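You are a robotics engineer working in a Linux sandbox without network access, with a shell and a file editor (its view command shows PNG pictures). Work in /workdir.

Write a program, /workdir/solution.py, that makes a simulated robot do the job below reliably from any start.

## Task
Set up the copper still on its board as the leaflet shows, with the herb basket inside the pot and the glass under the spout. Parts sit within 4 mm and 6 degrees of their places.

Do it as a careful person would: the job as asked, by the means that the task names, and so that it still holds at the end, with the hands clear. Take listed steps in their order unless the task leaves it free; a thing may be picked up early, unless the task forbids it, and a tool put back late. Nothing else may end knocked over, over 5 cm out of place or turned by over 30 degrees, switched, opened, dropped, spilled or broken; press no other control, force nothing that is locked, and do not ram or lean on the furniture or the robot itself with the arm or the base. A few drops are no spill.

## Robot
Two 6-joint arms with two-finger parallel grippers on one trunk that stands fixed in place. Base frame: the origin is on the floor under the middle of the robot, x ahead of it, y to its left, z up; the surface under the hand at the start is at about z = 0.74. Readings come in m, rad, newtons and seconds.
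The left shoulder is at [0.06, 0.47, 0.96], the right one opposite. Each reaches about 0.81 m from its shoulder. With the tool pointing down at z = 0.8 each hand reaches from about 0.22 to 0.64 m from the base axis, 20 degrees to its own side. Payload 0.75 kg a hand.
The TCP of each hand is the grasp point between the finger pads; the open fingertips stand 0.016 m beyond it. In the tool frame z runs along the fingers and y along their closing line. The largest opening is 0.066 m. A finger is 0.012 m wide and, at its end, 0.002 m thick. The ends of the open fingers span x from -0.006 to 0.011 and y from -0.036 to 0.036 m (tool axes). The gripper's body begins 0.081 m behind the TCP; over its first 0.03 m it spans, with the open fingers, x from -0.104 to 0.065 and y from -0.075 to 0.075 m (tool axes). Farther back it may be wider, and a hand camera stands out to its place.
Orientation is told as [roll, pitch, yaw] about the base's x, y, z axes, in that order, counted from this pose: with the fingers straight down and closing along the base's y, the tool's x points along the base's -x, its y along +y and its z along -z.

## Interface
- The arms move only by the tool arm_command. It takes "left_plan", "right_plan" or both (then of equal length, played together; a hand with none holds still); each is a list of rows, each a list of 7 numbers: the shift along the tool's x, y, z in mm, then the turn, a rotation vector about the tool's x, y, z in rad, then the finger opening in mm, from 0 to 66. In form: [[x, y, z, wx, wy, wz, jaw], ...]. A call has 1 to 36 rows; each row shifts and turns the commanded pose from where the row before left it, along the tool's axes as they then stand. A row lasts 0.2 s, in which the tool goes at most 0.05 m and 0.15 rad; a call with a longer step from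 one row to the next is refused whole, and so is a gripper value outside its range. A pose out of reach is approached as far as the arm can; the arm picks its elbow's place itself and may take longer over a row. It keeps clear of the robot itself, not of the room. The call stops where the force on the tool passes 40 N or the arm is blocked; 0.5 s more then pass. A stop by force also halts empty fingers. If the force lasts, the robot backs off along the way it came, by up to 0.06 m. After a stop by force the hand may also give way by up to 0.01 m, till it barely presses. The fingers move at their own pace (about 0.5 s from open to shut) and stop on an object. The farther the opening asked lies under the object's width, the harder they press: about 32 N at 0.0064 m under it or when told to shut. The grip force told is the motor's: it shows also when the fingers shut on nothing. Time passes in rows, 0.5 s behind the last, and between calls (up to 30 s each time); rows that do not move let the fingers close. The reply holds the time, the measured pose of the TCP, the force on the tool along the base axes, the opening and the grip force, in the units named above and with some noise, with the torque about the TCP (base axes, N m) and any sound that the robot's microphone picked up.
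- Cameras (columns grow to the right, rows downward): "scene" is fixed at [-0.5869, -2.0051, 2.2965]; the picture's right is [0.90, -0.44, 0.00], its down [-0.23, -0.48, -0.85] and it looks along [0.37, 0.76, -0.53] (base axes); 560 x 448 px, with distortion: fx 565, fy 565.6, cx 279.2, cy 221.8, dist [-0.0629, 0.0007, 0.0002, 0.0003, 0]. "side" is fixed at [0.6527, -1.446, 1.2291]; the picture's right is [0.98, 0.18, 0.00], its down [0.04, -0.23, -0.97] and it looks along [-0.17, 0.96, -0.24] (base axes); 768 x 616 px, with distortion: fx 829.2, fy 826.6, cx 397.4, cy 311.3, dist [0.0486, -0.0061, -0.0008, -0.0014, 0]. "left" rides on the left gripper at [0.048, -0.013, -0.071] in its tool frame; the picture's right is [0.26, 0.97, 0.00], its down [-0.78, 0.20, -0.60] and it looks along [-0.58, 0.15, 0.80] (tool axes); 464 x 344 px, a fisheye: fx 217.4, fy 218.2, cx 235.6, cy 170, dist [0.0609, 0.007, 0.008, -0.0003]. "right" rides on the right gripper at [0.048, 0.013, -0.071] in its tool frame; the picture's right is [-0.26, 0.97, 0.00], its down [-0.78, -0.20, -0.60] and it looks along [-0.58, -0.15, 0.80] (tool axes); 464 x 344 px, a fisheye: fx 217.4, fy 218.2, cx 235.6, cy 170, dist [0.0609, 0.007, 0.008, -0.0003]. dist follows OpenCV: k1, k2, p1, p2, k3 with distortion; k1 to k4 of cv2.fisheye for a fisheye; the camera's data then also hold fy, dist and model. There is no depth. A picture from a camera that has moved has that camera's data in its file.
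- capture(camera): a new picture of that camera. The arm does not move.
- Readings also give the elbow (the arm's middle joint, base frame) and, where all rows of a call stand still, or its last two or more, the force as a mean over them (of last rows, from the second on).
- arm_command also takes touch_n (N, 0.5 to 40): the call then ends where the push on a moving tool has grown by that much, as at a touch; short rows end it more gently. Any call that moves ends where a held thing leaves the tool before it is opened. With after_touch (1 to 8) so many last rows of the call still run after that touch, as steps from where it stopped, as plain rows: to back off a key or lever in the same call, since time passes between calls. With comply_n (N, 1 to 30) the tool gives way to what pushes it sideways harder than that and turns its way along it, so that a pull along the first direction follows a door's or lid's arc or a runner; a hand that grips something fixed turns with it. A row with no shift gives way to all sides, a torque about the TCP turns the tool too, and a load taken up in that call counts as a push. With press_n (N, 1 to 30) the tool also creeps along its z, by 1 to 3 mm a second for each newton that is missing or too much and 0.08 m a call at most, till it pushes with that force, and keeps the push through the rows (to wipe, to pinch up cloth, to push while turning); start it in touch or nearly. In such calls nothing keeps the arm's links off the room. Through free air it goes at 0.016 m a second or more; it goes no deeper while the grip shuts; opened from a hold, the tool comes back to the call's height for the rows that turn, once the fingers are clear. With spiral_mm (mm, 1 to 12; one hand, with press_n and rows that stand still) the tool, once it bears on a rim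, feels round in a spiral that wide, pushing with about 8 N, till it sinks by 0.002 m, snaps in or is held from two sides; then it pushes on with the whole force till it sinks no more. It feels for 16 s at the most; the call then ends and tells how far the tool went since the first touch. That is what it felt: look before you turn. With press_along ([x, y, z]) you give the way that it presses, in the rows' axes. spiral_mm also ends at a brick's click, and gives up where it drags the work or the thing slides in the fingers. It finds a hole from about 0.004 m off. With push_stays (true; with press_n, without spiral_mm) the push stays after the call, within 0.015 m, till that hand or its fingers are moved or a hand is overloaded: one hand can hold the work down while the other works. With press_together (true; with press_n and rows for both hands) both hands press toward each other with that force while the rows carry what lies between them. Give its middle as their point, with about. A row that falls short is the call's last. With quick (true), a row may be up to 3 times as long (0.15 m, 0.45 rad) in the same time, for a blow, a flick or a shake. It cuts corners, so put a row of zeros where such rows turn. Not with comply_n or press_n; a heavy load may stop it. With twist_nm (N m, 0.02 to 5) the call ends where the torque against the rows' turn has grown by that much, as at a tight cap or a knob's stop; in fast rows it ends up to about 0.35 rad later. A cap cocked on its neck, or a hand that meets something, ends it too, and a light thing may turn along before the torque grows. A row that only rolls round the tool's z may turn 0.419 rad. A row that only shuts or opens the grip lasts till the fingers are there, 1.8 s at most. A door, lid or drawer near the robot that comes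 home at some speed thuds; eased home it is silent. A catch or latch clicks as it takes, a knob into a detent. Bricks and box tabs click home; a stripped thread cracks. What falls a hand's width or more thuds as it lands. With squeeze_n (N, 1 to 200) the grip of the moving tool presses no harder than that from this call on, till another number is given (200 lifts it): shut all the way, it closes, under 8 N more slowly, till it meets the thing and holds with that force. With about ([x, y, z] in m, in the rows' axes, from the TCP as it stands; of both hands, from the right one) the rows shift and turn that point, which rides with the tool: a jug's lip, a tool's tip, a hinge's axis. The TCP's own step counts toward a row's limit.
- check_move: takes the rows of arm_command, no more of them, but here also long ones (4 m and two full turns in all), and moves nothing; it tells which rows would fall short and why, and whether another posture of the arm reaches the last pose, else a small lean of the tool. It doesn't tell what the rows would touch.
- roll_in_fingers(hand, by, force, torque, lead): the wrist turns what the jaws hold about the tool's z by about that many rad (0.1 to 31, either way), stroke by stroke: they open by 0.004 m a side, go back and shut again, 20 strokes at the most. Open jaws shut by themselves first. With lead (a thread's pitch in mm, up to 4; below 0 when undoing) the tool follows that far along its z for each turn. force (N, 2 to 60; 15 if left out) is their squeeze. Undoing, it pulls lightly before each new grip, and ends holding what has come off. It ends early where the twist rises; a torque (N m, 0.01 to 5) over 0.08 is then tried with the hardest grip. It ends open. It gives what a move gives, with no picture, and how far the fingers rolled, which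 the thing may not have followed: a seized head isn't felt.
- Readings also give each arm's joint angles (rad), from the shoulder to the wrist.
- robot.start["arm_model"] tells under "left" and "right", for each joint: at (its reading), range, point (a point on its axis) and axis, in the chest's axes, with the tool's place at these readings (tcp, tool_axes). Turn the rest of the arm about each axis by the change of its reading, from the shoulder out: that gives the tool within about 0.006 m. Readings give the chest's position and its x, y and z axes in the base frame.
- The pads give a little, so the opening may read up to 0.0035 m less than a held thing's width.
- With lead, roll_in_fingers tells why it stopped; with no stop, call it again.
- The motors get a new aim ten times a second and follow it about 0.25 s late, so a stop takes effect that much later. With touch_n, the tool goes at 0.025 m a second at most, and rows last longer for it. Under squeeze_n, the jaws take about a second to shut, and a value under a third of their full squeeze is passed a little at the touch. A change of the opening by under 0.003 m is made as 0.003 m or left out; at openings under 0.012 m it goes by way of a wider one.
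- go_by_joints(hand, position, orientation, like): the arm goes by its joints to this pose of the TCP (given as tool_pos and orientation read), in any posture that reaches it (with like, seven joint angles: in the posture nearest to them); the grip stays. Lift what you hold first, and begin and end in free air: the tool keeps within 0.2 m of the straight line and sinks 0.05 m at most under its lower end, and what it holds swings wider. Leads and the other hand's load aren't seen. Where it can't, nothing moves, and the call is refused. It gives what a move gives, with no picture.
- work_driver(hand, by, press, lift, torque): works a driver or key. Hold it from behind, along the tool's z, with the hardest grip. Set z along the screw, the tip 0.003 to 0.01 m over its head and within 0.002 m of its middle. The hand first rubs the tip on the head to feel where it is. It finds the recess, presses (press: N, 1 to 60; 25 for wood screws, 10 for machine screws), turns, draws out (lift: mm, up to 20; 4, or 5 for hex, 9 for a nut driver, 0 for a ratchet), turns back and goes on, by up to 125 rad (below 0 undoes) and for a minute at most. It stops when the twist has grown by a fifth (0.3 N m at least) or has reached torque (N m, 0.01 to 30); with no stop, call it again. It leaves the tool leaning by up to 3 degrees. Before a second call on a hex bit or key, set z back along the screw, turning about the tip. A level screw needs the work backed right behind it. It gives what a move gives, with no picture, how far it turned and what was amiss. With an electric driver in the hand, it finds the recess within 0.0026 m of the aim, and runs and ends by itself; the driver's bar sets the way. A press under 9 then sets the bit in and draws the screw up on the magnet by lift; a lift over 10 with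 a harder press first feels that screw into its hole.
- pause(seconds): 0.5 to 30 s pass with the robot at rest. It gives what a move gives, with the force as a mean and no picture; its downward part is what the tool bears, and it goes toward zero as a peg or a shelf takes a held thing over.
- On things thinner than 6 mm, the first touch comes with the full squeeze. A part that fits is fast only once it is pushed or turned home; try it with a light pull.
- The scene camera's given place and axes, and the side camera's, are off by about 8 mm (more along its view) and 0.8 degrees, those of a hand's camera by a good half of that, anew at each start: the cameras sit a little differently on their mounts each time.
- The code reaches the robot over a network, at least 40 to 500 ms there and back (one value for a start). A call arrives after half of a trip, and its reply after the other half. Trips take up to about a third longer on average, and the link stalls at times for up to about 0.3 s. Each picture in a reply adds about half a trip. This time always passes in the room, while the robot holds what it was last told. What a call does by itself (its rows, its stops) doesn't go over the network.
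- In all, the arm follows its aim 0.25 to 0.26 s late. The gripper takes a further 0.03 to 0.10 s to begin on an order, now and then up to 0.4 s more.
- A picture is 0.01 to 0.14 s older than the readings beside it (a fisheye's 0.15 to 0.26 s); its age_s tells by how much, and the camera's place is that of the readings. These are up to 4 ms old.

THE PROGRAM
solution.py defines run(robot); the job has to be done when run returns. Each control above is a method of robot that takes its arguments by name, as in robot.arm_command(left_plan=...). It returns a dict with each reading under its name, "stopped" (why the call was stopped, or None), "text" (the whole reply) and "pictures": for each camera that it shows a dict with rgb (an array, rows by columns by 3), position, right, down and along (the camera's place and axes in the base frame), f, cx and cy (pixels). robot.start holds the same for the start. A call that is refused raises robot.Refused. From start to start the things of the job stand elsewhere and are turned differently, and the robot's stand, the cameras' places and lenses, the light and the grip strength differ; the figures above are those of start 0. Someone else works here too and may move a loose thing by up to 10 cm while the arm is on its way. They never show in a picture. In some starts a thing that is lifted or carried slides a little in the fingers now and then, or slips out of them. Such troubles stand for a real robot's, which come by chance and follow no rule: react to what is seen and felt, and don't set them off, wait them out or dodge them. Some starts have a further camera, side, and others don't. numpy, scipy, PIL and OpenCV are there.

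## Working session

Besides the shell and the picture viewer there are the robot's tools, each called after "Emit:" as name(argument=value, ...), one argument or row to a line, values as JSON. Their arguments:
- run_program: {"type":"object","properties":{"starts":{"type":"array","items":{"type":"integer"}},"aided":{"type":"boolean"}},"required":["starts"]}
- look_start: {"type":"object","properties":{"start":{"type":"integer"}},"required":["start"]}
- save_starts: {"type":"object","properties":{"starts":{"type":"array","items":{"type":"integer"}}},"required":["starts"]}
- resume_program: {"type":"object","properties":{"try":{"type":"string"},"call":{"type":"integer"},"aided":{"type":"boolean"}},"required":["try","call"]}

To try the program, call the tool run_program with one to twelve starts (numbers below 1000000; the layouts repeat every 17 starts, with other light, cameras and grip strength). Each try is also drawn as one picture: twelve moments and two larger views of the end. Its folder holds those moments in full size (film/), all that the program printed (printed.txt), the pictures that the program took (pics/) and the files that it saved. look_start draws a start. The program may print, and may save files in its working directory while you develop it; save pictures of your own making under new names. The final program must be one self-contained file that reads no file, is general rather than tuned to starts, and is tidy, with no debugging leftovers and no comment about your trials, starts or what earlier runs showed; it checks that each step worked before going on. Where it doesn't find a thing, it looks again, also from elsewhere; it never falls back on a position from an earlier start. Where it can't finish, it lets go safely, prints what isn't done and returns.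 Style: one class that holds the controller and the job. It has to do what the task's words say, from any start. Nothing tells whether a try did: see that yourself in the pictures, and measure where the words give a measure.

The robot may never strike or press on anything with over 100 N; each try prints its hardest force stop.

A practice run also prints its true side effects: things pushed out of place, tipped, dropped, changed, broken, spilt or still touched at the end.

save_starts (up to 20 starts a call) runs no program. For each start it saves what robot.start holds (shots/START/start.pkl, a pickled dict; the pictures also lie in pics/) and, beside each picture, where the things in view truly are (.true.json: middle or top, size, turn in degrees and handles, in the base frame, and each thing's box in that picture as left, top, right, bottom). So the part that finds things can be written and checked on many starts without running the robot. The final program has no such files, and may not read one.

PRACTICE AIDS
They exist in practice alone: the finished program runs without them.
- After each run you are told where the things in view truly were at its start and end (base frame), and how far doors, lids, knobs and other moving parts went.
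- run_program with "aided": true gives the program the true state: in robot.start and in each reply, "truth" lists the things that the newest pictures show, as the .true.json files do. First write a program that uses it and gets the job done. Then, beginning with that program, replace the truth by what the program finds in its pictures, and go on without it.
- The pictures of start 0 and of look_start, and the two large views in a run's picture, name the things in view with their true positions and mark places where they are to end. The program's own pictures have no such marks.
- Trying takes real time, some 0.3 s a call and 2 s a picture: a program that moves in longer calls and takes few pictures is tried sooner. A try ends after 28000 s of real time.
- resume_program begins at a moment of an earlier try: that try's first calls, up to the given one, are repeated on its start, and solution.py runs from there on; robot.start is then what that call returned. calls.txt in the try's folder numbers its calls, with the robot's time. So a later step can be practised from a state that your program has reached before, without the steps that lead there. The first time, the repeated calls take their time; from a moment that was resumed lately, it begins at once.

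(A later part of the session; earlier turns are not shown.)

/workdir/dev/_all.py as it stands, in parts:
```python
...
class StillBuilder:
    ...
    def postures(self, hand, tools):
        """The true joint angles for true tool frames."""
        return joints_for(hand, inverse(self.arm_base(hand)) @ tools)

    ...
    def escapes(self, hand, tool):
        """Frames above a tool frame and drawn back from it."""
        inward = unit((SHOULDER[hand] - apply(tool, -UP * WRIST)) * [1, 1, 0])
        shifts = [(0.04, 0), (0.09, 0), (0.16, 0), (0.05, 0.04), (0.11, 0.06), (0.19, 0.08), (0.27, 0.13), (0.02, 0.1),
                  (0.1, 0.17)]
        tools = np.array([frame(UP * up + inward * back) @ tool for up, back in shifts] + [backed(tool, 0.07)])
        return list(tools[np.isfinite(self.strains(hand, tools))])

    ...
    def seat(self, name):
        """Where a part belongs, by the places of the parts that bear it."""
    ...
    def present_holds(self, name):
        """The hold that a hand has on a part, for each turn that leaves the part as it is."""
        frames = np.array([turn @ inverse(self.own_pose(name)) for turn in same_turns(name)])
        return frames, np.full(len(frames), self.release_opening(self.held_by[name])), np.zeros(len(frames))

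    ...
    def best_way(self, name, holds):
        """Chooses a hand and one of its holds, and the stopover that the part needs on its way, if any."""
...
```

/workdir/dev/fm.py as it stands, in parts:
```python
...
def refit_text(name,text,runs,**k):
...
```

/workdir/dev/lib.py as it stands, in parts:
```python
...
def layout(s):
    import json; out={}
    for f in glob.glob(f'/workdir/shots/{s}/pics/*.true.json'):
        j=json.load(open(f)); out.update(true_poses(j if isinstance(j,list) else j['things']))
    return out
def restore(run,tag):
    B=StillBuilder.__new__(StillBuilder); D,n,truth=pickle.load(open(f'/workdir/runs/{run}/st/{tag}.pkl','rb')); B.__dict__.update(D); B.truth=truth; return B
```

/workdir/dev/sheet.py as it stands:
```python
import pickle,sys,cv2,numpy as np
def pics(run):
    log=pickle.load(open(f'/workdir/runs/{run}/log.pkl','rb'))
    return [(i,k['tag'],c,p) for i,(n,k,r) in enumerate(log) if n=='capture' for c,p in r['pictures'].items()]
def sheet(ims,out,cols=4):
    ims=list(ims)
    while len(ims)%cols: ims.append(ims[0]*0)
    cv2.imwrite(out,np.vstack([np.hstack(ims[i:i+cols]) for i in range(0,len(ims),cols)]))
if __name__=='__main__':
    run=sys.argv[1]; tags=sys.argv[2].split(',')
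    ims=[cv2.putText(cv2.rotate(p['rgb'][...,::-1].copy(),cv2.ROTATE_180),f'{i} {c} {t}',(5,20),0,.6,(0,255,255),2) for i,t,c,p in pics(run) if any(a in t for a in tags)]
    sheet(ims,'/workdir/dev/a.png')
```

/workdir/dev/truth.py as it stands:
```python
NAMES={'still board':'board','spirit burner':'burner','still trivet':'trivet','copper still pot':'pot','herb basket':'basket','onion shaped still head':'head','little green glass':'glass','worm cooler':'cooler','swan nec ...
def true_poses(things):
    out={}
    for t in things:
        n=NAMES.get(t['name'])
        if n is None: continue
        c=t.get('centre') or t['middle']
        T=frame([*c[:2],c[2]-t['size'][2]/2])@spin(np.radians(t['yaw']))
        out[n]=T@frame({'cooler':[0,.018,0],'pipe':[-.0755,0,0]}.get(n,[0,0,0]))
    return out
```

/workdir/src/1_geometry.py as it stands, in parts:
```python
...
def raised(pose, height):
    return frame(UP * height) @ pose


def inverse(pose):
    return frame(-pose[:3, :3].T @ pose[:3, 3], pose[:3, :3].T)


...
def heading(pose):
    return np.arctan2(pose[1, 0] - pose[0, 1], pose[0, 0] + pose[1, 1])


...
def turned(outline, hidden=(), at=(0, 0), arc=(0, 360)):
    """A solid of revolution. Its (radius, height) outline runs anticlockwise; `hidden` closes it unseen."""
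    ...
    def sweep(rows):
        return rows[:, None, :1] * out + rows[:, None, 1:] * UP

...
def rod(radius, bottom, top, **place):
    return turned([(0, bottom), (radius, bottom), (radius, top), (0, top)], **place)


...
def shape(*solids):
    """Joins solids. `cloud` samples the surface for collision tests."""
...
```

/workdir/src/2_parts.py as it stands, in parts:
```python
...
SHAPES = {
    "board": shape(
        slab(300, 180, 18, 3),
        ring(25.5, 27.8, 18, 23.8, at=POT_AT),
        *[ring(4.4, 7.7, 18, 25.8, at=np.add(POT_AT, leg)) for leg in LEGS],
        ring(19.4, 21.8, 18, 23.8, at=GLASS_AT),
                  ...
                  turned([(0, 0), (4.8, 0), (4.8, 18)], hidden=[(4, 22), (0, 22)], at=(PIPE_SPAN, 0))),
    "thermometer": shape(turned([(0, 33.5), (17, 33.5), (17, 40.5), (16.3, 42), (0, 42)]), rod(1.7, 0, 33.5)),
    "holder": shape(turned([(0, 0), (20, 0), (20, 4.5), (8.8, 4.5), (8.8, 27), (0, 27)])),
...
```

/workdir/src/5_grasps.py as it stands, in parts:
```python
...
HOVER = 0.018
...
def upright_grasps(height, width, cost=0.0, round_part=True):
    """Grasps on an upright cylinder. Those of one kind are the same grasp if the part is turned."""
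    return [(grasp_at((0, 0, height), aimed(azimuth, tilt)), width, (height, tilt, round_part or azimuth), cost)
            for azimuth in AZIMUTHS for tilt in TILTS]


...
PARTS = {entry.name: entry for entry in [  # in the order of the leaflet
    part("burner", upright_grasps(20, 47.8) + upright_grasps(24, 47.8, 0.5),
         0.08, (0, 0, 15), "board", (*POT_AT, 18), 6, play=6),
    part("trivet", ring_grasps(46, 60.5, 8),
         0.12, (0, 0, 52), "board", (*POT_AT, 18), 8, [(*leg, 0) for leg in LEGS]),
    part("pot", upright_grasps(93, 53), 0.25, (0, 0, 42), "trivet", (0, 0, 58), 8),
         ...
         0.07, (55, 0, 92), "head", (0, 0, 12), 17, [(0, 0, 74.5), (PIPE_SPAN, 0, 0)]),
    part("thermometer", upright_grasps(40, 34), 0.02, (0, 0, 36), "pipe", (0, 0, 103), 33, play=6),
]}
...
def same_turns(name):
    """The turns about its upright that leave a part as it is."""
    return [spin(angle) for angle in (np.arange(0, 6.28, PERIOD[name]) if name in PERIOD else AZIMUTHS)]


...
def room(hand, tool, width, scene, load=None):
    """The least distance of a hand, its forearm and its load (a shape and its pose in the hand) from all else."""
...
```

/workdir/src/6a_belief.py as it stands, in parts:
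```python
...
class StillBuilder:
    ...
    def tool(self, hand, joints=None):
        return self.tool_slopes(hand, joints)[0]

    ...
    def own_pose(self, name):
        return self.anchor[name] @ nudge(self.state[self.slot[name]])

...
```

```bash
cd /workdir; python dev/sum.py 014 6 | cut -c1-260; n=$(grep "===== thermometer" runs/014_start12/log.txt | head -1 | cut -d' ' -f1); awk -v n=$n '$1>=n+10 && $1<=n+48' runs/014_start12/log.txt | sed 's/ boar[0-9?]*//; s/ triv[0-9?]*//;s/ burn[0-9?]*//' | cut -c1-200
```

```text
## 014_start12
  46 burn 78s low1 slide1 sup76/85 (0.3 0.8 -0.3) 46:l30
  81 triv 61s low1 slide0 sup79/82 (-0.6 0.6 -0.6) yaw 0.1 81:l23
  116 pot 67s low1 slide0 sup65/81 (0.5 0.6 0.5) 116:l37
  164 bask 98s low3 slide1 sup43/75 (1.4 -1.1 -0.1) 164:l38
  242 head 63s low1 slide0 sup68/81 (0.4 0.0 -0.3) 242:l45
  281 glas 81s low2 slide0 sup73/87 (0.0 -0.3 -0.0) 281:r15
  339 cool 66s low1 slide0 sup74/81 (0.6 -0.1 0.4) yaw 2.7 339:r15
  376 pipe 82s low1 slide1 sup84/93 (0.6 0.4 -0.0) yaw -0.5 376:r68; 389:MOVED rest (-1.0 -4.0 0.0)
  434 ther 477s low18 slide3 sup23/77 (0.4 0.4 37.5) 434:r60; 505:thermometer does not go into its s; 558:thermometer does not go into its s; 581:MOVED head (-2.0 0.0 0.0); 619:thermometer does not go into its s; 688:MOVED pipe (1.0 1.0 1.0)
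   839 1170 END wall 1506
## 014_start13
  46 burn 92s low1 slide0 sup55/78 (-0.2 -0.8 0.1) 46:l15
  97 triv 82s low2 slide0 sup70/78 (0.1 -0.6 -0.7) yaw 0.1 97:l8
  157 pot 63s low1 slide0 sup63/72 (-0.6 -0.4 0.3) 157:l23
  197 bask 65s low1 slide0 sup63/74 (0.6 -0.7 0.7) 197:l67
  239 head 75s low1 slide0 sup64/69 (-0.4 0.4 0.4) 239:l30
  281 glas 67s low1 slide0 sup64/77 (-0.2 -0.1 -0.2) 281:r8
  316 cool 109s low1 slide0 sup63/79 (0.1 0.2 1.1) yaw -0.3 326:r15
  367 pipe 62s low1 slide0 sup78/81 (0.2 1.1 -0.0) yaw -0.0 367:r45; 380:MOVED rest (-2.0 0.0 0.0)
  407 ther 584s low17 slide1 sup10/66 (2.2 4.6 3.5) 407:r60; 442:MOVED pipe (1.0 2.0 0.0); 465:MOVED pipe (1.0 2.0 0.0); 471:MOVED pipe (0.0 -2.0 0.0); 471:thermometer does not go into its s; 538:thermometer does not go into its s
   813 1299 END wall 1511
## 014_start5
  46 burn 146s low0 slide0 sup75/80  46:l60; 57:left arm finds no free way; 59:left arm finds no free way; 61:left arm finds no free way; 63:left arm finds no free way; 65:left arm finds no free way
   101 251 END wall 267
## 014_start6
  46 burn 122s low1 slide1 sup11/82 (-0.2 -0.4 -0.5) 46:l45; 50:MOVED burner (-27.0 -72.0 0.0); 51:burner is not where it was; 55:FIND; 61:l45
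  99 triv 86s low1 slide0 sup71/83 (-1.1 0.1 -0.3) yaw -0.1 99:l38
  151 pot 77s low1 slide0 sup67/80 (1.0 0.3 0.5) 151:l45
  202 bask 80s low1 slide0 sup65/77 (1.6 0.7 -0.2) 202:r37
  255 head 70s low1 slide1 sup65/80 (-0.2 -0.4 -0.4) 255:l53; 296:MOVED basket (-1.0 2.0 0.0)
  299 glas 73s low1 slide1 sup71/78 (-0.5 0.7 -0.1) 299:r37
  336 cool 67s low1 slide0 sup73/81 (0.4 -0.1 0.3) yaw 2.1 336:r15
  375 pipe 74s low1 slide1 sup72/79 (0.9 0.1 -0.1) yaw -0.1 375:r38
  418 ther 434s low13 slide4 sup1/71 (-9.6 7.0 -15.0) 418:r53; 483:MOVED head (1.0 2.0 0.0); 483:MOVED pipe (1.0 2.0 1.0); 487:MOVED head (-1.0 -2.0 0.0); 487:MOVED pipe (-1.0 -1.0 -1.0); 500:thermometer does not go into its s
  753 pipe 258s low0 slide0 sup70/81  753:FIND; 809:FIND; 823:r5
   840 1441 END wall 1599
444 t719  look r ther61 lean 0.2 | true z740 tilt 0 d(0.2 -4.5 -0.2)
445 t720   jaw r 0 -> 32.2 F 26.2
447 t722  look r ther70 | grip (0.2 0.1 39.2) w32.2 lean 3.0 | true z760 tilt 0 d(0.5 -2.7 -0.6)
447 t722 INSERT right thermometer
450 t733  look r pipe88 ther78 | grip (0.1 0.0 39.2) w32.2 | seat (-0.3 -0.6 48.8) lean 0.4 | true z1072 tilt 3 d(1.0 -3.1 0.1)
452 t740  look l pipe93 ther54 | grip (0.2 0.5 39.1) w32.2 | seat (-1.1 -1.1 50.3) lean 1.0 | true z1073 tilt 3 d(0.3 -3.7 0.6)
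452 t740   watch az -52 dip 2 d 0.17
454 t742  look r pipe87 ther83 | grip (0.2 0.5 39.1) w32.2 | seat (-0.4 0.4 41.2) lean 0.3 | true z1064 tilt 2 d(1.0 -3.1 0.5)
456 t746  look l pipe87 cool68 ther50 rest62 | grip (0.2 0.5 39.1) w32.2 | seat (-0.9 0.2 41.6) lean 0.2 | true z1064 tilt 2 d(0.7 -3.4 1.0)
456 t746   watch az -97 dip 18 d 0.17
458 t747  look r pipe84 ther81 | grip (0.2 0.5 39.1) w32.2 | seat (0.2 -0.3 36.1) lean 0.2 | true z1059 tilt 2 d(0.8 -2.9 0.5)
459 t747  look l pipe87 cool73 ther63 rest67 | grip (0.3 0.6 39.2) w32.2 | seat (0.1 -0.3 35.9) lean 0.1 | true z1059 tilt 2 d(0.6 -2.9 0.3)
459 t747 LOWER right thermometer
461 t749  look r pipe85 ther84 | grip (0.3 0.9 39.1) w32.2 | seat (-0.5 -0.9 26.5) lean 0.4 | true z1050 tilt 3 d(1.0 -3.6 -0.2)
462 t749  look l pipe85 cool73 ther68 rest69 | grip (0.4 0.9 39.1) w32.2 | seat (-0.6 -1.0 26.5) lean 0.8 | true z1050 tilt 3 d(0.8 -3.7 -0.1)
464 t751  look r pipe83 ther80 | grip (0.5 1.3 39.1) w32.2 | seat (-1.6 -0.1 13.2) lean 0.7 | true z1036 tilt 3 d(0.8 -3.8 0.6)
465 t751  look l pipe76 cool66 ther59 rest70 | grip (0.4 0.9 39.1) w32.2 | seat (-1.4 0.1 13.2) lean 1.0 | true z1036 tilt 3 d(0.9 -3.8 0.6)
466 t754    drive r 1 err (-0.4 0.4 14.3) 1.5deg F(8.4 14.8 10.4)
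467 t754  look r pipe88 ther79 | grip (0.4 1.3 38.8) w32.2 | seat (0.8 1.0 13.1) lean 0.9 | true z1036 tilt 3 d(2.1 -3.8 0.5)
468 t754  look l pipe86 cool65 ther58 rest68 | grip (0.4 1.1 38.8) w32.2 | seat (0.8 0.9 13.0) lean 0.6 | true z1036 tilt 3 d(2.1 -3.9 0.5)
473 t760  look r pipe83 ther84 | grip (0.4 1.1 38.8) w32.2 | seat (0.9 -0.6 39.3) lean 0.7 | true z1062 tilt 3 d(1.2 -3.4 0.7)
474 t760  look l pipe81 cool62 ther53 rest73 | grip (0.5 1.1 38.8) w32.2 | seat (0.6 -0.7 39.2) lean 0.2 | true z1062 tilt 3 d(0.8 -3.6 0.7)
477 t763  look r pipe81 ther87 | grip (0.5 1.3 38.8) w32.2 | seat (-0.4 0.2 35.4) lean 0.3 | true z1058 tilt 3 d(0.8 -3.7 0.9)
478 t763  look l pipe83 cool63 ther62 rest74 | grip (0.5 1.1 38.8) w32.2 | seat (-0.3 0.2 35.4) lean 0.3 | true z1058 tilt 3 d(0.8 -3.7 0.8)
478 t763 LOWER right thermometer
480 t765  look r pipe81 ther84 | grip (0.5 1.4 38.8) w32.2 | seat (1.2 -0.0 29.2) lean 0.6 | true z1052 tilt 3 d(1.3 -2.9 0.6)
481 t765  look l pipe86 cool59 ther69 rest71 | grip (0.5 1.4 38.8) w32.2 | seat (0.9 -0.2 29.1) lean 0.3 | true z1052 tilt 3 d(1.0 -3.1 0.6)
```

View /workdir/runs/014_start12/film.png

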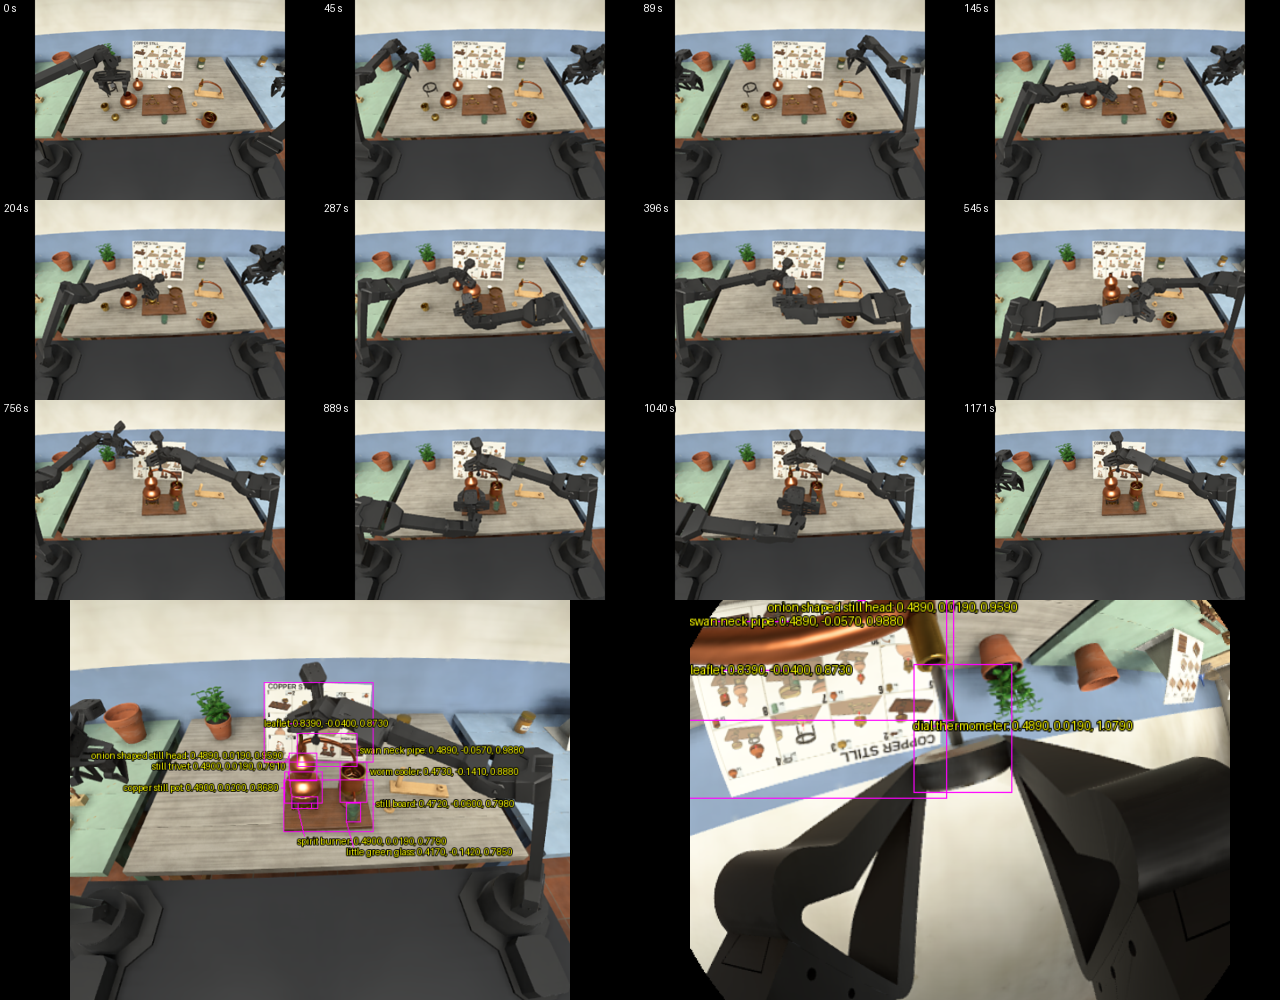

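```bash
cd /workdir; for s in 12 13 6; do grep -A1 "drive r 1 err (.* 1[0-9]\.[0-9])" runs/014_start$s/log.txt | grep -o "seat.*true z[0-9]* tilt [0-9]*" | awk '{print $4,$8,$10}' | tr '\n' ';'; echo; done; cd dev; python v.py 014_start12 468n:thermometer:15:4 468:thermometer:15:4 467:thermometer:20:2.5
```

```text
13.1) true tilt;13.0) true tilt;13.1) true tilt;13.5) true tilt;13.5) true tilt;13.7) true tilt;14.0) true tilt;13.8) true tilt;14.0) true tilt;13.9) true tilt;13.8) true tilt;14.3) true tilt;14.4) true tilt;14.2) true tilt;
11.6) true tilt;11.6) true tilt;11.6) true tilt;31.2) true tilt;31.2) true tilt;31.3) true tilt;31.3) true tilt;31.4) true tilt;
13.0) true tilt;12.8) true tilt;13.3) true tilt;13.5) true tilt;13.9) true tilt;14.7) true tilt;14.9) true tilt;14.4) true tilt;30.7) true tilt;
```

View /workdir/dev/a.png

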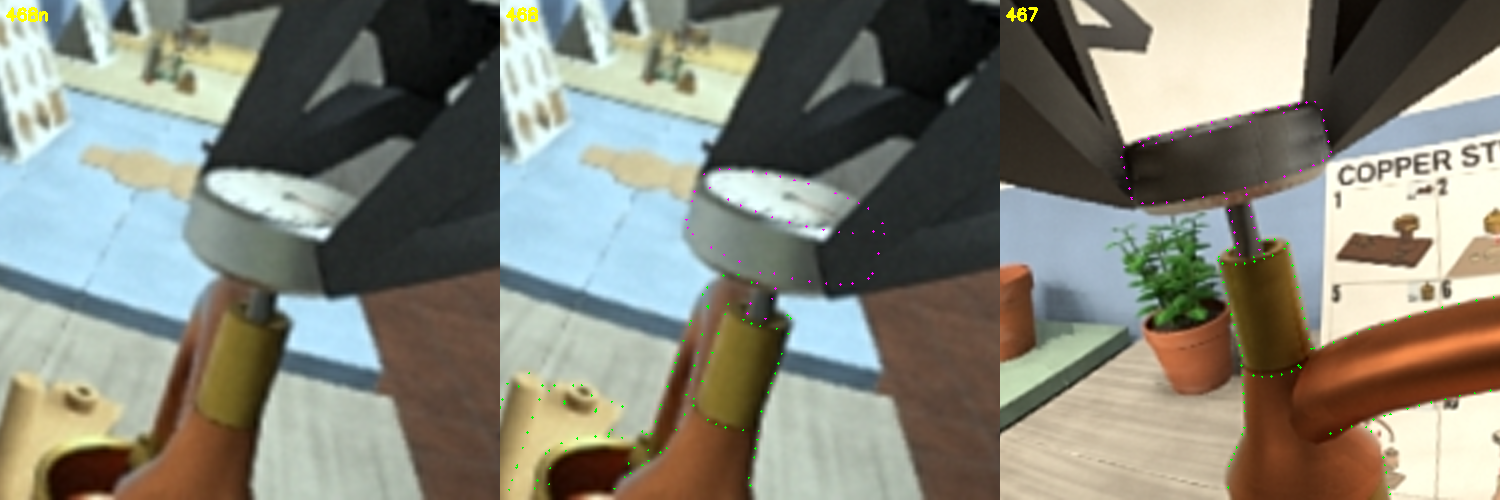

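```bash
cd /workdir/dev; cat fm.py | head -70; grep -n "therm\|^for\|^if\|^def\|^    " fr.py | head -30
```

```text
# refit of the part models: python fm.py PART RUN...
from v import *
import glob,os
def contour_ix(model,eye):
    facing=((model.points-eye)*model.normals).sum(1)
    i,j=model.links[facing[model.links[:,0]]*facing[model.links[:,1]]<0].T
    t=(facing[i]/(facing[i]-facing[j]))[:,None]
    return i,j,t
def same_points(m,ix): i,j,t=ix; return np.r_[m.points[i]+t*(m.points[j]-m.points[i]),m.crease]
def refit(name,make,par,fix,runs,maxviews=70,iters=4,far=.33,prior=1.5,only=None):
    V=[]
    for run in runs:
        last={}
        for f in sorted(glob.glob(f'/workdir/runs/{run}/v/*.pkl'),key=lambda f:int(os.path.basename(f)[:-4])):
            d=pickle.load(open(f,'rb')); ft=d['fits'].get(name)
            if not ft or ft[0]<.42 or ft[1]<40: continue
            if only and not only(d): continue
            if np.linalg.norm(ft[3][:3,3])>far: continue
            h=d['hand']
            if h in last and np.linalg.norm(gap(last[h],ft[3])*[1,1,1,.2,.2,.2])<.02: continue
            last[h]=ft[3]; V.append((run,os.path.basename(f)[:-4]))
    V=[V[i] for i in np.random.default_rng(0).permutation(len(V))[:maxviews]]; views=[]
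    for run,c in V:
        v=load(run,c); d=v.d; mask_fingers(v,d['mount'],d['width'][d['hand']]); back=inverse(v.camera); o=OTHER[d['hand']]
        v.others=[(SHAPES[m],back@Q,.0003) for m,Q in d['poses'].items() if m!=name]+[(m,back@p,.002) for m,p in hand_pieces(d['tools'][o],d['width'][o])]
        v.pose=v.pose0=d['fits'][name][3]; v.tag=run+':'+c; views.append(v)
    keys=[k for k in par if k not in fix]; p0=dict(par); print(name,len(views),'views')
    for it in range(iters):
        M=make(NS(**par)); Ms=[]
        for k in keys:
            for e in (.02,-.02,.002,-.002):
                m=make(NS(**{**par,k:par[k]+e}))
                if len(m.points)==len(M.points) and len(m.crease)==len(M.crease): break
            Ms.append((m,e))
        H=np.eye(len(keys))/prior**2; g=np.array([p0[k]-par[k] for k in keys])/prior**2; sup=[]
        for v in views:
            f=fit_shape(v,M,v.pose,spread(.7,.4),v.others)
            if not f: continue
            v.pose=f.pose; sup.append(f.support); eye=inverse(v.pose)[:3,3]
            pts,nrm=visible_edges(v,M,v.pose,v.others); allp=same_points(M,contour_ix(M,eye)); sel=cKDTree(allp).query(pts)[1]; ix=contour_ix(M,eye)
            off,w=edge_candidates(v,v.pose,pts,nrm,3); width=1.0 if it<iters-2 else .7
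            m=w*np.exp(-.5*(off/width)**2); trust=m.sum(1)/(m.sum(1)+.15); target=(m*off).sum(1)/(m.sum(1)+1e-9)
            A=np.c_[pixel_slopes(v,v.pose,pts,nrm),np.ones(len(pts))]; sc=resolution(v,v.pose,pts)
            Bm=np.transpose([sc*((same_points(mm,ix)[sel]-pts)*nrm).sum(1)/e for mm,e in Ms])
            W=trust/1.2**2; AA=(A.T*W)@A+block_diag(np.linalg.inv(spread(1.5,.4)),60); AB=(A.T*W)@Bm; ra=(A.T*W)@target+np.r_[np.linalg.inv(spread(1.5,.4))@gap(v.pose,v.pose0),0]
            H+=(Bm.T*W)@Bm-AB.T@np.linalg.solve(AA,AB); g+=(Bm.T*W)@target-AB.T@np.linalg.solve(AA,ra)
        dx=np.linalg.solve(H,g)*1.3; sd=np.sqrt(np.diag(np.linalg.inv(H)))
        for k,x in zip(keys,dx): par[k]+=x
        print(it,'support %.3f'%np.mean(sup),'step %.2f'%np.abs(dx).max(),flush=True)
    print(' '.join(f'{k}={par[k]:.1f}({p0[k]:g})'+('?' if s>.5 else '') for k,s in zip(keys,sd)))
    M=make(NS(**par)); ims=[]
    for v in sorted(views,key=lambda v:np.linalg.norm(v.pose[:3,3]))[:36:6]:
        p,_=visible_edges(v,M,v.pose,v.others,3.); X=apply(v.pose,p); u=project(v.lens,X); s=float(np.clip(440/np.ptp(u,axis=0).max(),1.5,6))
        im=overlay(v,[(X,(255,0,255))],s); Hh,Ww=im.shape[:2]; c=(u.max(0)+u.min(0))/2; x=int(np.clip(Ww-c[0]*s,250,Ww-250)); y=int(np.clip(Hh-c[1]*s,250,Hh-250))
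        ims.append(cv2.putText(im[y-250:y+250,x-250:x+250].copy(),v.tag,(5,20),0,.55,(0,255,255),2))
    sheet(ims,f'/workdir/dev/m_{name}.png',3)
    return par
import re
def refit_text(name,text,runs,**k):
    par={}
    def a(m):
        key=m.group(1) or f'_{len(par)}'; par[key]=float(m.group(2)); return f'p.{key}'
    code=re.sub(r'~(?:([a-z]\w*)=)?(-?[\d.]+)',a,text); code=re.sub(r'~([a-z]\w*)',r'p.\1',code)
    import io,contextlib; buf=io.StringIO()
    with contextlib.redirect_stdout(buf): par=refit(name,eval('lambda p:'+code),par,[],runs,**k)
    L=buf.getvalue().split('\n'); print(L[0],L[1],L[-3])
    print(re.sub(r'p\.(\w+)',lambda m:f'{round(par[m.group(1)],1):g}',code),flush=True)
12:thermometer="shape(turned([(0,~z=33.5),(~r=17,~z),(~r,~40.5),(~16.3,42),(0,42)]),rod(~1.7,0,~z))",
15:if __name__=='__main__':
16:    for n in sys.argv[1:]: refit_text(n,T[n],runs,iters=6,far=dict(pipe=.4,rest=.3,pot=.28,head=.26,cooler=.26).get(n,.22))
```

```bash
cd /workdir/dev; export OMP_NUM_THREADS=1 OPENBLAS_NUM_THREADS=1; cat > fr2.py <<'E'
from fm import *
runs=['014_start12','014_start13','014_start6']
refit_text('thermometer',"shape(turned([(0,~z=32),(~15.3,~z),(~r=17,~33.5),(~r,~40.5),(~16,42),(0,42)]),rod(~2,0,~z))",runs,iters=7,far=.2,only=lambda d:d['poses']['thermometer'][2,3]>1.057 or .75<d['poses']['thermometer'][2,3]<.8 or d['poses']['thermometer'][2,3]<.742)
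E
python fr2.py; python v.py 014_start13 $(grep -m6 "look l.*ther[0-9]*.*seat (.* 3[5-9]\.[0-9])" ../runs/014_start13/log.txt | cut -d' ' -f1 | sed 's/$/:thermometer:0:7/' | head -3)
```

```text
thermometer 25 views 0 support 0.617 step 1.14 6 support 0.738 step 1.71
shape(turned([(0,30.1),(15.9,30.1),(17,31.2),(17,41.4),(14.9,42),(0,42)]),rod(2.2,0,30.1))
```

View /workdir/dev/m_thermometer.png

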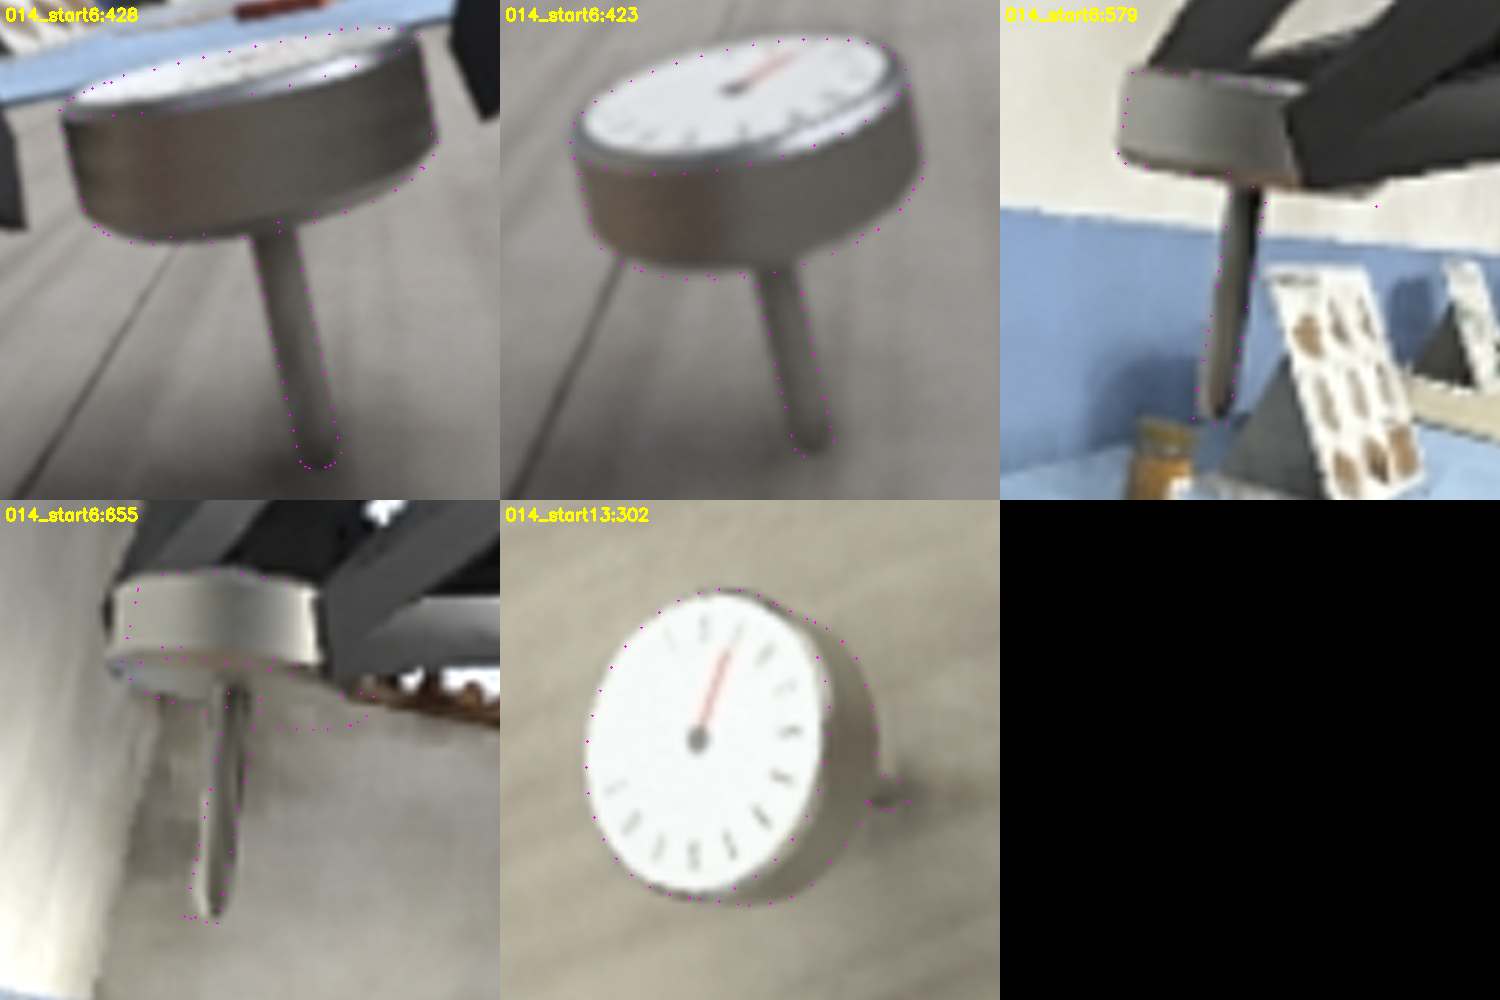

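```bash
cd /workdir; f() { sed 's/ boar[0-9?/]*//; s/ triv[0-9?/]*//;s/ burn[0-9?/]*//;s/ rest[0-9?/]*//;s/ cool[0-9?/]*//;s/ glas[0-9?/]*//;s/ hold[0-9?/]*//;s/ pot[0-9?/]*//' | cut -c1-170; }; n=$(grep -m1 -n "thud\|MOVED pipe (.*[0-9][0-9]\.[0-9]" runs/014_start6/log.txt | cut -d: -f1); sed -n "$((n-22)),$((n+4))p" runs/014_start6/log.txt | f; echo; n=$(grep -m1 -n "LOSE" runs/014_start13/log.txt | cut -d: -f1); sed -n "$((n-24)),$((n+1))p" runs/014_start13/log.txt | f
```

```text
648 t1035   FAIL in insert Failure('the thermometer does not go into its seat')
648 t1035   FAIL in advance Failure('the thermometer does not go into its seat')
648 t1035 RECOVER
649 t1036   jaw r 0 -> 32.1 F 32.9
650 t1038   jaw l 66 -> 65.9 F 0.0
651 t1045 INSERT right thermometer
653 t1046  look r ther76 | grip (0.2 -3.2 36.0) w32.1 | seat (-1.4 0.9 52.7) lean 0.4 | true z1073 tilt 10 d(7.2 -7.5 2.6)
655 t1053  look l pipe79 ther44 | grip (0.2 -2.9 36.1) w32.1 | seat (-0.8 0.8 52.9) lean 0.3 | true z1074 tilt 9 d(7.6 -7.7 1.8)
655 t1053   watch az -86 dip 1 d 0.17
660 t1059  look r pipe80 ther75 | grip (0.2 -3.3 36.1) w32.1 | seat (-1.7 -0.7 41.1) lean 0.3 | true z1062 tilt 10 d(6.8 -8.2 2.1)
663 t1070  look l pipe90 ther?40 | grip (0.2 -3.3 36.1) w32.1 | seat (-1.0 -1.1 42.9) lean 0.1 | true z1064 tilt 10 d(7.5 -8.5 1.9)
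663 t1070   watch az -21 dip -10 d 0.17
668 t1076  look r pipe81 ther73 | grip (0.3 -3.4 36.1) w32.1 | seat (0.7 0.2 38.2) lean 0.3 | true z1059 tilt 9 d(7.1 -8.3 2.1)
669 t1076  look l pipe93 ther?38 | grip (0.3 -3.4 36.1) w32.1 | seat (0.7 0.2 38.2) lean 0.4 | true z1059 tilt 9 d(7.1 -8.3 2.2)
669 t1076 LOWER right thermometer
671 t1078  look r pipe77 ther72 | grip (0.3 -3.7 36.0) w32.1 | seat (-1.0 0.9 29.9) lean 0.5 | true z1050 tilt 9 d(7.4 -8.6 2.9)
672 t1078  look l pipe86 ther?42 | grip (0.3 -3.7 36.0) w32.1 | seat (-1.0 0.9 29.9) lean 0.5 | true z1050 tilt 9 d(7.4 -8.6 2.9)
674 t1080  look r pipe81 ther71 | grip (0.4 -4.2 36.0) w32.1 | seat (0.7 0.3 16.2) lean 0.9 | true z1037 tilt 9 d(6.1 -9.2 2.2)
675 t1080  look l pipe86 ther?23 | grip (0.4 -4.2 36.0) w32.1 | seat (0.7 0.3 16.2) lean 0.9 | true z1037 tilt 9 d(6.1 -9.2 2.2)
676 t1083    drive r 1 err (1.3 1.3 15.8) 1.9deg F(9.4 6.2 9.4)
677 t1083  look r pipe81 ther68 | grip (0.4 -4.5 35.8) w32.1 | seat (1.9 2.0 14.4) lean 2.4 | true z1036 tilt 8 d(6.3 -8.4 1.4)
678 t1083  look l pipe?49 ther42 | grip (-0.3 -0.2 35.7) w32.1 | seat (5.1 5.9 14.5) lean 2.8 | true z1036 tilt 8 d(9.5 -4.6 1.5)
680 t1085    MOVED pipe (1.0 -4.0 16.0) yaw 5.0 tilt 2
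680 t1085  look r pipe?16 ther55 | grip (-0.3 -0.5 36.0) w32.1 | seat (0.0 1.0 37.7) lean 0.5 | true z1059 tilt 10 d(8.4 -5.5 1.7)
681 t1085  look l pipe?31 ther47 | grip (-0.2 -0.6 36.1) w32.1 | seat (-0.3 0.4 37.3) lean 0.1 | true z1059 tilt 10 d(8.1 -6.1 1.3)
681 t1085 LOWER right thermometer
683 t1087  look r pipe?23 ther54 | grip (-0.0 -1.3 36.0) w32.1 | seat (0.6 0.0 31.8) lean 0.3 | true z1053 tilt 10 d(8.0 -6.5 1.8)

769 t1174  look r pipe?47 ther68 | grip (-2.8 4.6 40.8) w32.2 | seat (-0.9 1.9 15.2) lean 1.0 | true z1040 tilt 3 d(2.0 -8.8 -1.3)
770 t1174  look l pipe79 head86 ther51 | grip (-2.5 4.3 41.0) w32.2 | seat (-0.8 2.1 14.9) lean 0.6 | true z1040 tilt 3 d(2.1 -8.7 -1.6)
772 t1176    MOVED head (-2.0 -1.0 1.0) yaw 0.0 tilt 1
772 t1176    MOVED pipe (-1.0 -1.0 1.0) yaw 0.0 tilt 5
772 t1176  look r pipe?31 ther58 | grip (-2.8 4.4 41.4) w32.2 | seat (0.2 0.4 3.3) lean 0.9 | true z1029 tilt 3 d(2.1 -9.4 -2.3)
773 t1176  look l pipe62 head84 ther47 | grip (-2.3 3.8 41.1) w32.2 | seat (0.5 1.7 3.5) lean 1.4 | true z1029 tilt 3 d(2.3 -8.0 -2.1)
773 t1176 LET_GO right thermometer
774 t1178   jaw r 46 -> 46.2 F 0.1
775 t1178    MOVED head (2.0 0.0 -1.0) yaw 0.0 tilt 0
775 t1178    MOVED pipe (3.0 1.0 -1.0) yaw 2.0 tilt 0
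775 t1178  look r pipe84 ther51/6 | seat (2.6 0.3 -4.0) lean 2.3 | true z733 tilt 76 d(-49.8 -301.3 286.6)
776 t1180 INSPECT thermometer
777 t1180  look r pipe84 ther?28 | seat (2.6 0.4 -3.9) lean 2.3 | true z729 tilt 64 d(-95.8 -290.3 290.6)
778 t1180  look l pipe90 head82 ther?10 | seat (2.6 0.4 -3.9) lean 2.3 | true z729 tilt 64 d(-94.8 -290.3 290.6)
780 t1183  look r pipe83 ther49 | seat (2.1 4.6 3.5) lean 2.9 | true z729 tilt 64 d(-96.3 -286.1 298.0)
780 t1183   watch az 48 dip 29 d 0.17
780 t1183 PICK left thermometer tilt 47 at (0.0 0.0 40.0) from (46.1 5.1 102.7) q (0.8 0.2 1.4 0.2 0.7 -0.2)
783 t1196  look l pipe76 ther?31 | seat (2.1 4.6 3.5) lean 2.9 | true z729 tilt 64 d(-96.3 -286.1 298.0)
784 t1196  look l pipe81 ther?39 | seat (2.2 4.6 3.5) lean 2.9 | true z729 tilt 64 d(-96.3 -286.1 298.0)
784 t1196   FAIL in pick Lost('the thermometer is not where it was')
784 t1196   FAIL in advance Lost('the thermometer is not where it was')
784 t1196 RECOVER
785 t1198   jaw l 60 -> 59.6 F 0.0
787 t1204   jaw r 66 -> 65.9 F 0.0
787 t1204 LOSE thermometer
787 t1204 FIND_AGAIN thermometer
```

```bash
cd /workdir; python - <<'E'
def sub(f,a,b):
    s=open(f).read(); assert a in s,(f,a); open(f,'w').write(s.replace(a,b,1))
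sub('src/2_parts.py','shape(turned([(0, 33.5), (17, 33.5), (17, 40.5), (16.3, 42), (0, 42)]), rod(1.7, 0, 33.5)),','''shape(turned([(0, 30), (16, 30), (17, 31), (17, 41.2), (15.8, 42), (0, 42)]),
                         turned([(0, 0), (1.2, 0.2), (2, 2), (2, 30), (0, 30)])),''')
sub('src/5_grasps.py','upright_grasps(40, 34), 0.02, (0, 0, 36), "pipe", (0, 0, 103), 33,','upright_grasps(36.5, 34), 0.02, (0, 0, 35), "pipe", (0, 0, 116), 20,')
E
export OMP_NUM_THREADS=1 OPENBLAS_NUM_THREADS=1; ls runs/014_start5/st | tr '\n' ' '; cat > dev/r1.py <<'E'
from lib import *
B=restore(sys.argv[1],sys.argv[2]); name=sys.argv[3]; hand=B.held_by[name]
holds=B.present_holds(name); way=B.best_way(name,{hand:holds}); print(way); turn=same_turns(name)[way.hold]
goal=raised(B.seat(name)@turn,PARTS[name].entry+HOVER)@inverse(B.own_pose(name)); start=B.tool(hand)
print(B.postures(hand,np.array([start,goal])),start[:3,3],goal[:3,3])
scene=B.scene(hand); load=(SHAPES[name],B.own_pose(name))
N=[start,goal,*B.escapes(hand,start),None,*B.escapes(hand,goal)]
for n in N: print('--' if n is None else (n[:3,3],B.postures(hand,n),round(room(hand,n,B.width[hand],scene,load)*1e3)))
N=[n for n in N if n is not None]
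for a in N:
    print(' '.join('  .' if (t:=B.sweep(hand,a,b)) is None else '%3.0f'%(1e3*min(room(hand,x,B.width[hand],scene,load) for x in t)) for b in N))
E
python dev/r1.py 014_start5 c59 burner
```

```text
burner.pkl c46.pkl c57.pkl c59.pkl c61.pkl c63.pkl c65.pkl c67.pkl c69.pkl c71.pkl c73.pkl c75.pkl c77.pkl c79.pkl c81.pkl c83.pkl c85.pkl drives.pkl end.pkl namespace(cost=np.float64(2.3113773746411823), hand='left', hold=np.int64(32), stopover=None)
[[ 0.45  0.7   1.94  1.36  1.09 -2.58]
 [ 0.59  1.09  0.96  1.33  0.36 -1.53]] [0.34 0.15 0.79] [0.62 0.03 0.81]
(array([0.34, 0.15, 0.79]), array([ 0.45,  0.7 ,  1.94,  1.36,  1.09, -2.58]), 19)
(array([0.62, 0.03, 0.81]), array([ 0.59,  1.09,  0.96,  1.33,  0.36, -1.53]), 8)
(array([0.34, 0.15, 0.83]), array([ 0.45,  0.59,  1.97,  1.31,  1.11, -2.48]), 30)
(array([0.34, 0.15, 0.88]), array([ 0.45,  0.45,  1.97,  1.25,  1.14, -2.35]), 30)
(array([0.34, 0.15, 0.95]), array([ 0.45,  0.29,  1.93,  1.18,  1.21, -2.14]), 30)
(array([0.3 , 0.17, 0.84]), array([ 0.46,  0.49,  2.14,  1.35,  1.09, -2.56]), 30)
(array([0.28, 0.18, 0.9 ]), array([ 0.46,  0.27,  2.21,  1.28,  1.12, -2.4 ]), 25)
(array([0.26, 0.19, 0.98]), array([ 0.46,  0.01,  2.21,  1.18,  1.21, -2.14]), 30)
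(array([0.22, 0.21, 1.06]), array([ 0.47, -0.29,  2.23,  1.1 ,  1.32, -1.86]), 30)
(array([0.25, 0.2 , 0.81]), array([ 0.46,  0.5 ,  2.35,  1.48,  1.05, -2.81]), -23)
(array([0.18, 0.22, 0.89]), array([ 0.47,  0.07,  2.62,  1.39,  1.07, -2.62]), -51)
(array([0.36, 0.21, 0.82]), array([ 0.29,  0.6 ,  1.96,  1.19,  1.19, -2.52]), 30)
--
(array([0.62, 0.03, 0.85]), array([ 0.59,  1.01,  0.98,  1.18,  0.38, -1.37]), 10)
(array([0.62, 0.03, 0.9 ]), array([ 0.59,  0.92,  0.96,  0.98,  0.43, -1.16]), 30)
(array([0.62, 0.03, 0.97]), array([ 0.59,  0.84,  0.88,  0.74,  0.54, -0.89]), 30)
(array([0.59, 0.05, 0.86]), array([ 0.59,  0.84,  1.27,  1.51,  0.35, -1.73]), 12)
(array([0.57, 0.06, 0.92]), array([ 0.59,  0.67,  1.37,  1.33,  0.36, -1.54]), 30)
(array([0.55, 0.07, 1.  ]), array([ 0.59,  0.5 ,  1.4 ,  0.99,  0.42, -1.17]), 30)
(array([0.51, 0.1 , 1.08]), array([ 0.59,  0.26,  1.49,  0.77,  0.51, -0.92]), 30)
(array([0.54, 0.08, 0.83]), array([ 0.59,  0.74,  1.61,  2.1 ,  0.41, -2.36]), 5)
(array([0.48, 0.12, 0.91]), array([ 0.59,  0.39,  1.92,  2.04,  0.39, -2.29]), 30)
(array([0.59, 0.08, 0.85]), array([ 0.54,  0.83,  1.36,  1.68,  0.4 , -1.94]), 26)
 19 -10  29  29  30  25  25  28  29 -23 -52  25 -10 -12 -15  -6 -15  -9  13  -3   5   0
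-10   8  -8 -15  -3  -7 -15   4   4 -23 -51   8   8   8   8   2   4   6   6  -4   0   8
 19  -8  30  30  30  30  25  30  30 -23 -52  30 -12 -15 -15 -15 -15   3  30  -4   8  -6
 19 -15  30  30  30  30  25  30  30 -23 -51  30 -15  -1  16 -15   8  30  30 -15  19 -12
 19  -3  30  30  30  30  25  30  30 -23 -51  30  10  30  30   7  30  30  30 -13  30   4
 19  -7  30  30  30  30  25  28  30 -23 -53  30 -15 -15  -9 -15 -10  16  30  -4  15  -9
 19 -15  30  30  30  26  25  23  23 -23 -51  30  -9  18  30  -9  25  30  30 -14  29  -9
 19   4  30  30  30  28  23  30  30 -23 -51  30  10  30  30  12  30  30  30  -9  30  12
 19   4  30  30  30  30  23  30  30 -23 -51  30  10  30  30  12  30  30  30  -4  30  20
-16 -15 -16 -15 -15 -16 -17 -20 -21 -23 -55 -14 -15 -16 -16 -15 -15 -15 -15 -14 -12 -14
-52 -51 -52 -51 -49 -53 -50 -46 -41 -55 -51 -52 -51 -50 -50 -50 -50 -49 -48 -48 -46 -49
 19   8  30  30  30  30  25  30  30 -23 -52  30   8   7   8   5   4  20  30   5  19  17
-10   8 -12 -15  12 -15  -9  14  16 -23 -51   8  10  18  20  10  14  18  18   0  12  10
-12   8 -15  -1  30 -15  18  30  30 -23 -51   7  10  30  30  12  30  30  30   1  27  20
-15   8 -15  16  30  -9  25  30  30 -23 -51   8  10  30  30  12  30  30  30   1  30  24
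 -6   2 -15 -15   7 -15  -9  14  17 -23 -51   5  10  14  15  12  18  20  20   2  11  14
-15   4 -15   8  30 -10  25  30  30 -23 -51   4  10  30  30  12  30  30  30   5  30  22
 -9   6   3  30  30  16  25  30  30 -23 -51  20  10  30  30  12  30  30  30   4  30  23
 13   6  30  30  30  30  25  30  30 -23 -51  30  10  30  30  12  30  30  30   3  30  23
 -3  -4  -4 -15 -13  -4 -14  -9  -4 -23 -51   5   0   1   1   2   5   4   3   5   6   6
  5   0   8  19  30  15  25  30  30 -23 -51  19  10  27  30  11  30  30  30   5  30  16
  0   8  -6 -12   4  -9  -9  12  20 -23 -51  17  10  20  24  12  22  23  23   5  16  26
```

```bash
cd /workdir; export OMP_NUM_THREADS=1 OPENBLAS_NUM_THREADS=1; cat dev/p2.py; cat > dev/p4.py <<'E'
from p1 import *
for s in range(17):
    P=layout(s)['board']; print(s,P[:2,3].round(3),round(np.degrees(heading(P))),end=' | ')
E
python dev/p4.py; python dev/p2.py 7:cooler 7:glass
```

```text
from p1 import *
for a in sys.argv[1:]:
    s,n=a.split(':'); B=builder(int(s))
    for m in PARTS:
        if m==n: break
        B.believe(m,B.seat(m),spread(1,1))
    sc=B.clouds([n]); P=graspable(n); print(a,'src',B.pose(n)[:3,3],np.degrees(heading(B.pose(n))).round(),'seat',B.seat(n)[:3,3],np.degrees(heading(B.seat(n))).round())
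    for nm,pose,lift in (('src',B.pose(n),B.lift_for(n)),('seat',B.seat(n),P.entry+HOVER)):
        for h in HANDS:
            T=pose@P.frames; r=P.cost+B.reach_costs(h,T,lift); ok=np.flatnonzero(np.isfinite(r)); c=B.hold_costs(h,B.any_holds(n),pose,lift,sc)
            rooms=np.array([[room(h,t,P.opening[i],sc) for t in (T[i],backed(T[i],.02),backed(T[i]),raised(T[i],lift))] for i in ok])
            print('  ',nm,h,len(ok),np.isfinite(c).sum(),'tilts',sorted({tl(t) for t in T[np.isfinite(c)]}),'best room',(rooms[rooms.min(1).argmax()]*1e3,tl(T[ok[rooms.min(1).argmax()]])) if len(ok) else '')
0 [ 0.47 -0.02] -165 | 1 [ 0.46 -0.06] 29 | 2 [0.59 0.08] -94 | 3 [ 0.49 -0.18] 177 | 4 [ 0.51 -0.01] 164 | 5 [0.55 0.04] 176 | 6 [ 0.49 -0.12] -86 | 7 [0.55 0.07] 2 | 8 [ 0.44 -0.01] 177 | 9 [ 0.56 -0.05] -113 | 10 [ 0.45 -0.01] 85 | 11 [ 0.43 -0.08] 2 | 12 [ 0.47 -0.06] -90 | 13 [ 0.44 -0.03] -89 | 14 [ 0.46 -0.13] -93 | 15 [ 0.44 -0.04] -92 | 16 [ 0.48 -0.04] -92 | 7:cooler src [ 0.33 -0.3   0.74] 35.0 seat [0.63 0.09 0.84] 2.0
   src left 0 0 tilts [] best room 
   src right 585 459 tilts [0, 8, 15, 23, 30, 38, 45, 52, 53, 60, 68, 75, 82, 90] best room (array([30., 30., 30., 30.]), 15)
   seat left 92 49 tilts [38, 45, 52, 60, 68, 75, 82, 90] best room (array([30., 30., 30., 30.]), 75)
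   seat right 0 0 tilts [] best room 
7:glass src [ 0.51 -0.27  0.74] -163.0 seat [0.63 0.02 0.76] 2.0
   src left 0 0 tilts [] best room 
   src right 995 855 tilts [0, 8, 15, 23, 30, 38, 45, 53, 60, 68, 75, 82] best room (array([30., 30., 30., 30.]), 15)
   seat left 71 0 tilts [] best room (array([-7.84, -8.  , -8.  , -8.17]), 52)
   seat right 12 0 tilts [] best room (array([-4.  ,  2.  , 11.  ,  0.64]), 60)
```

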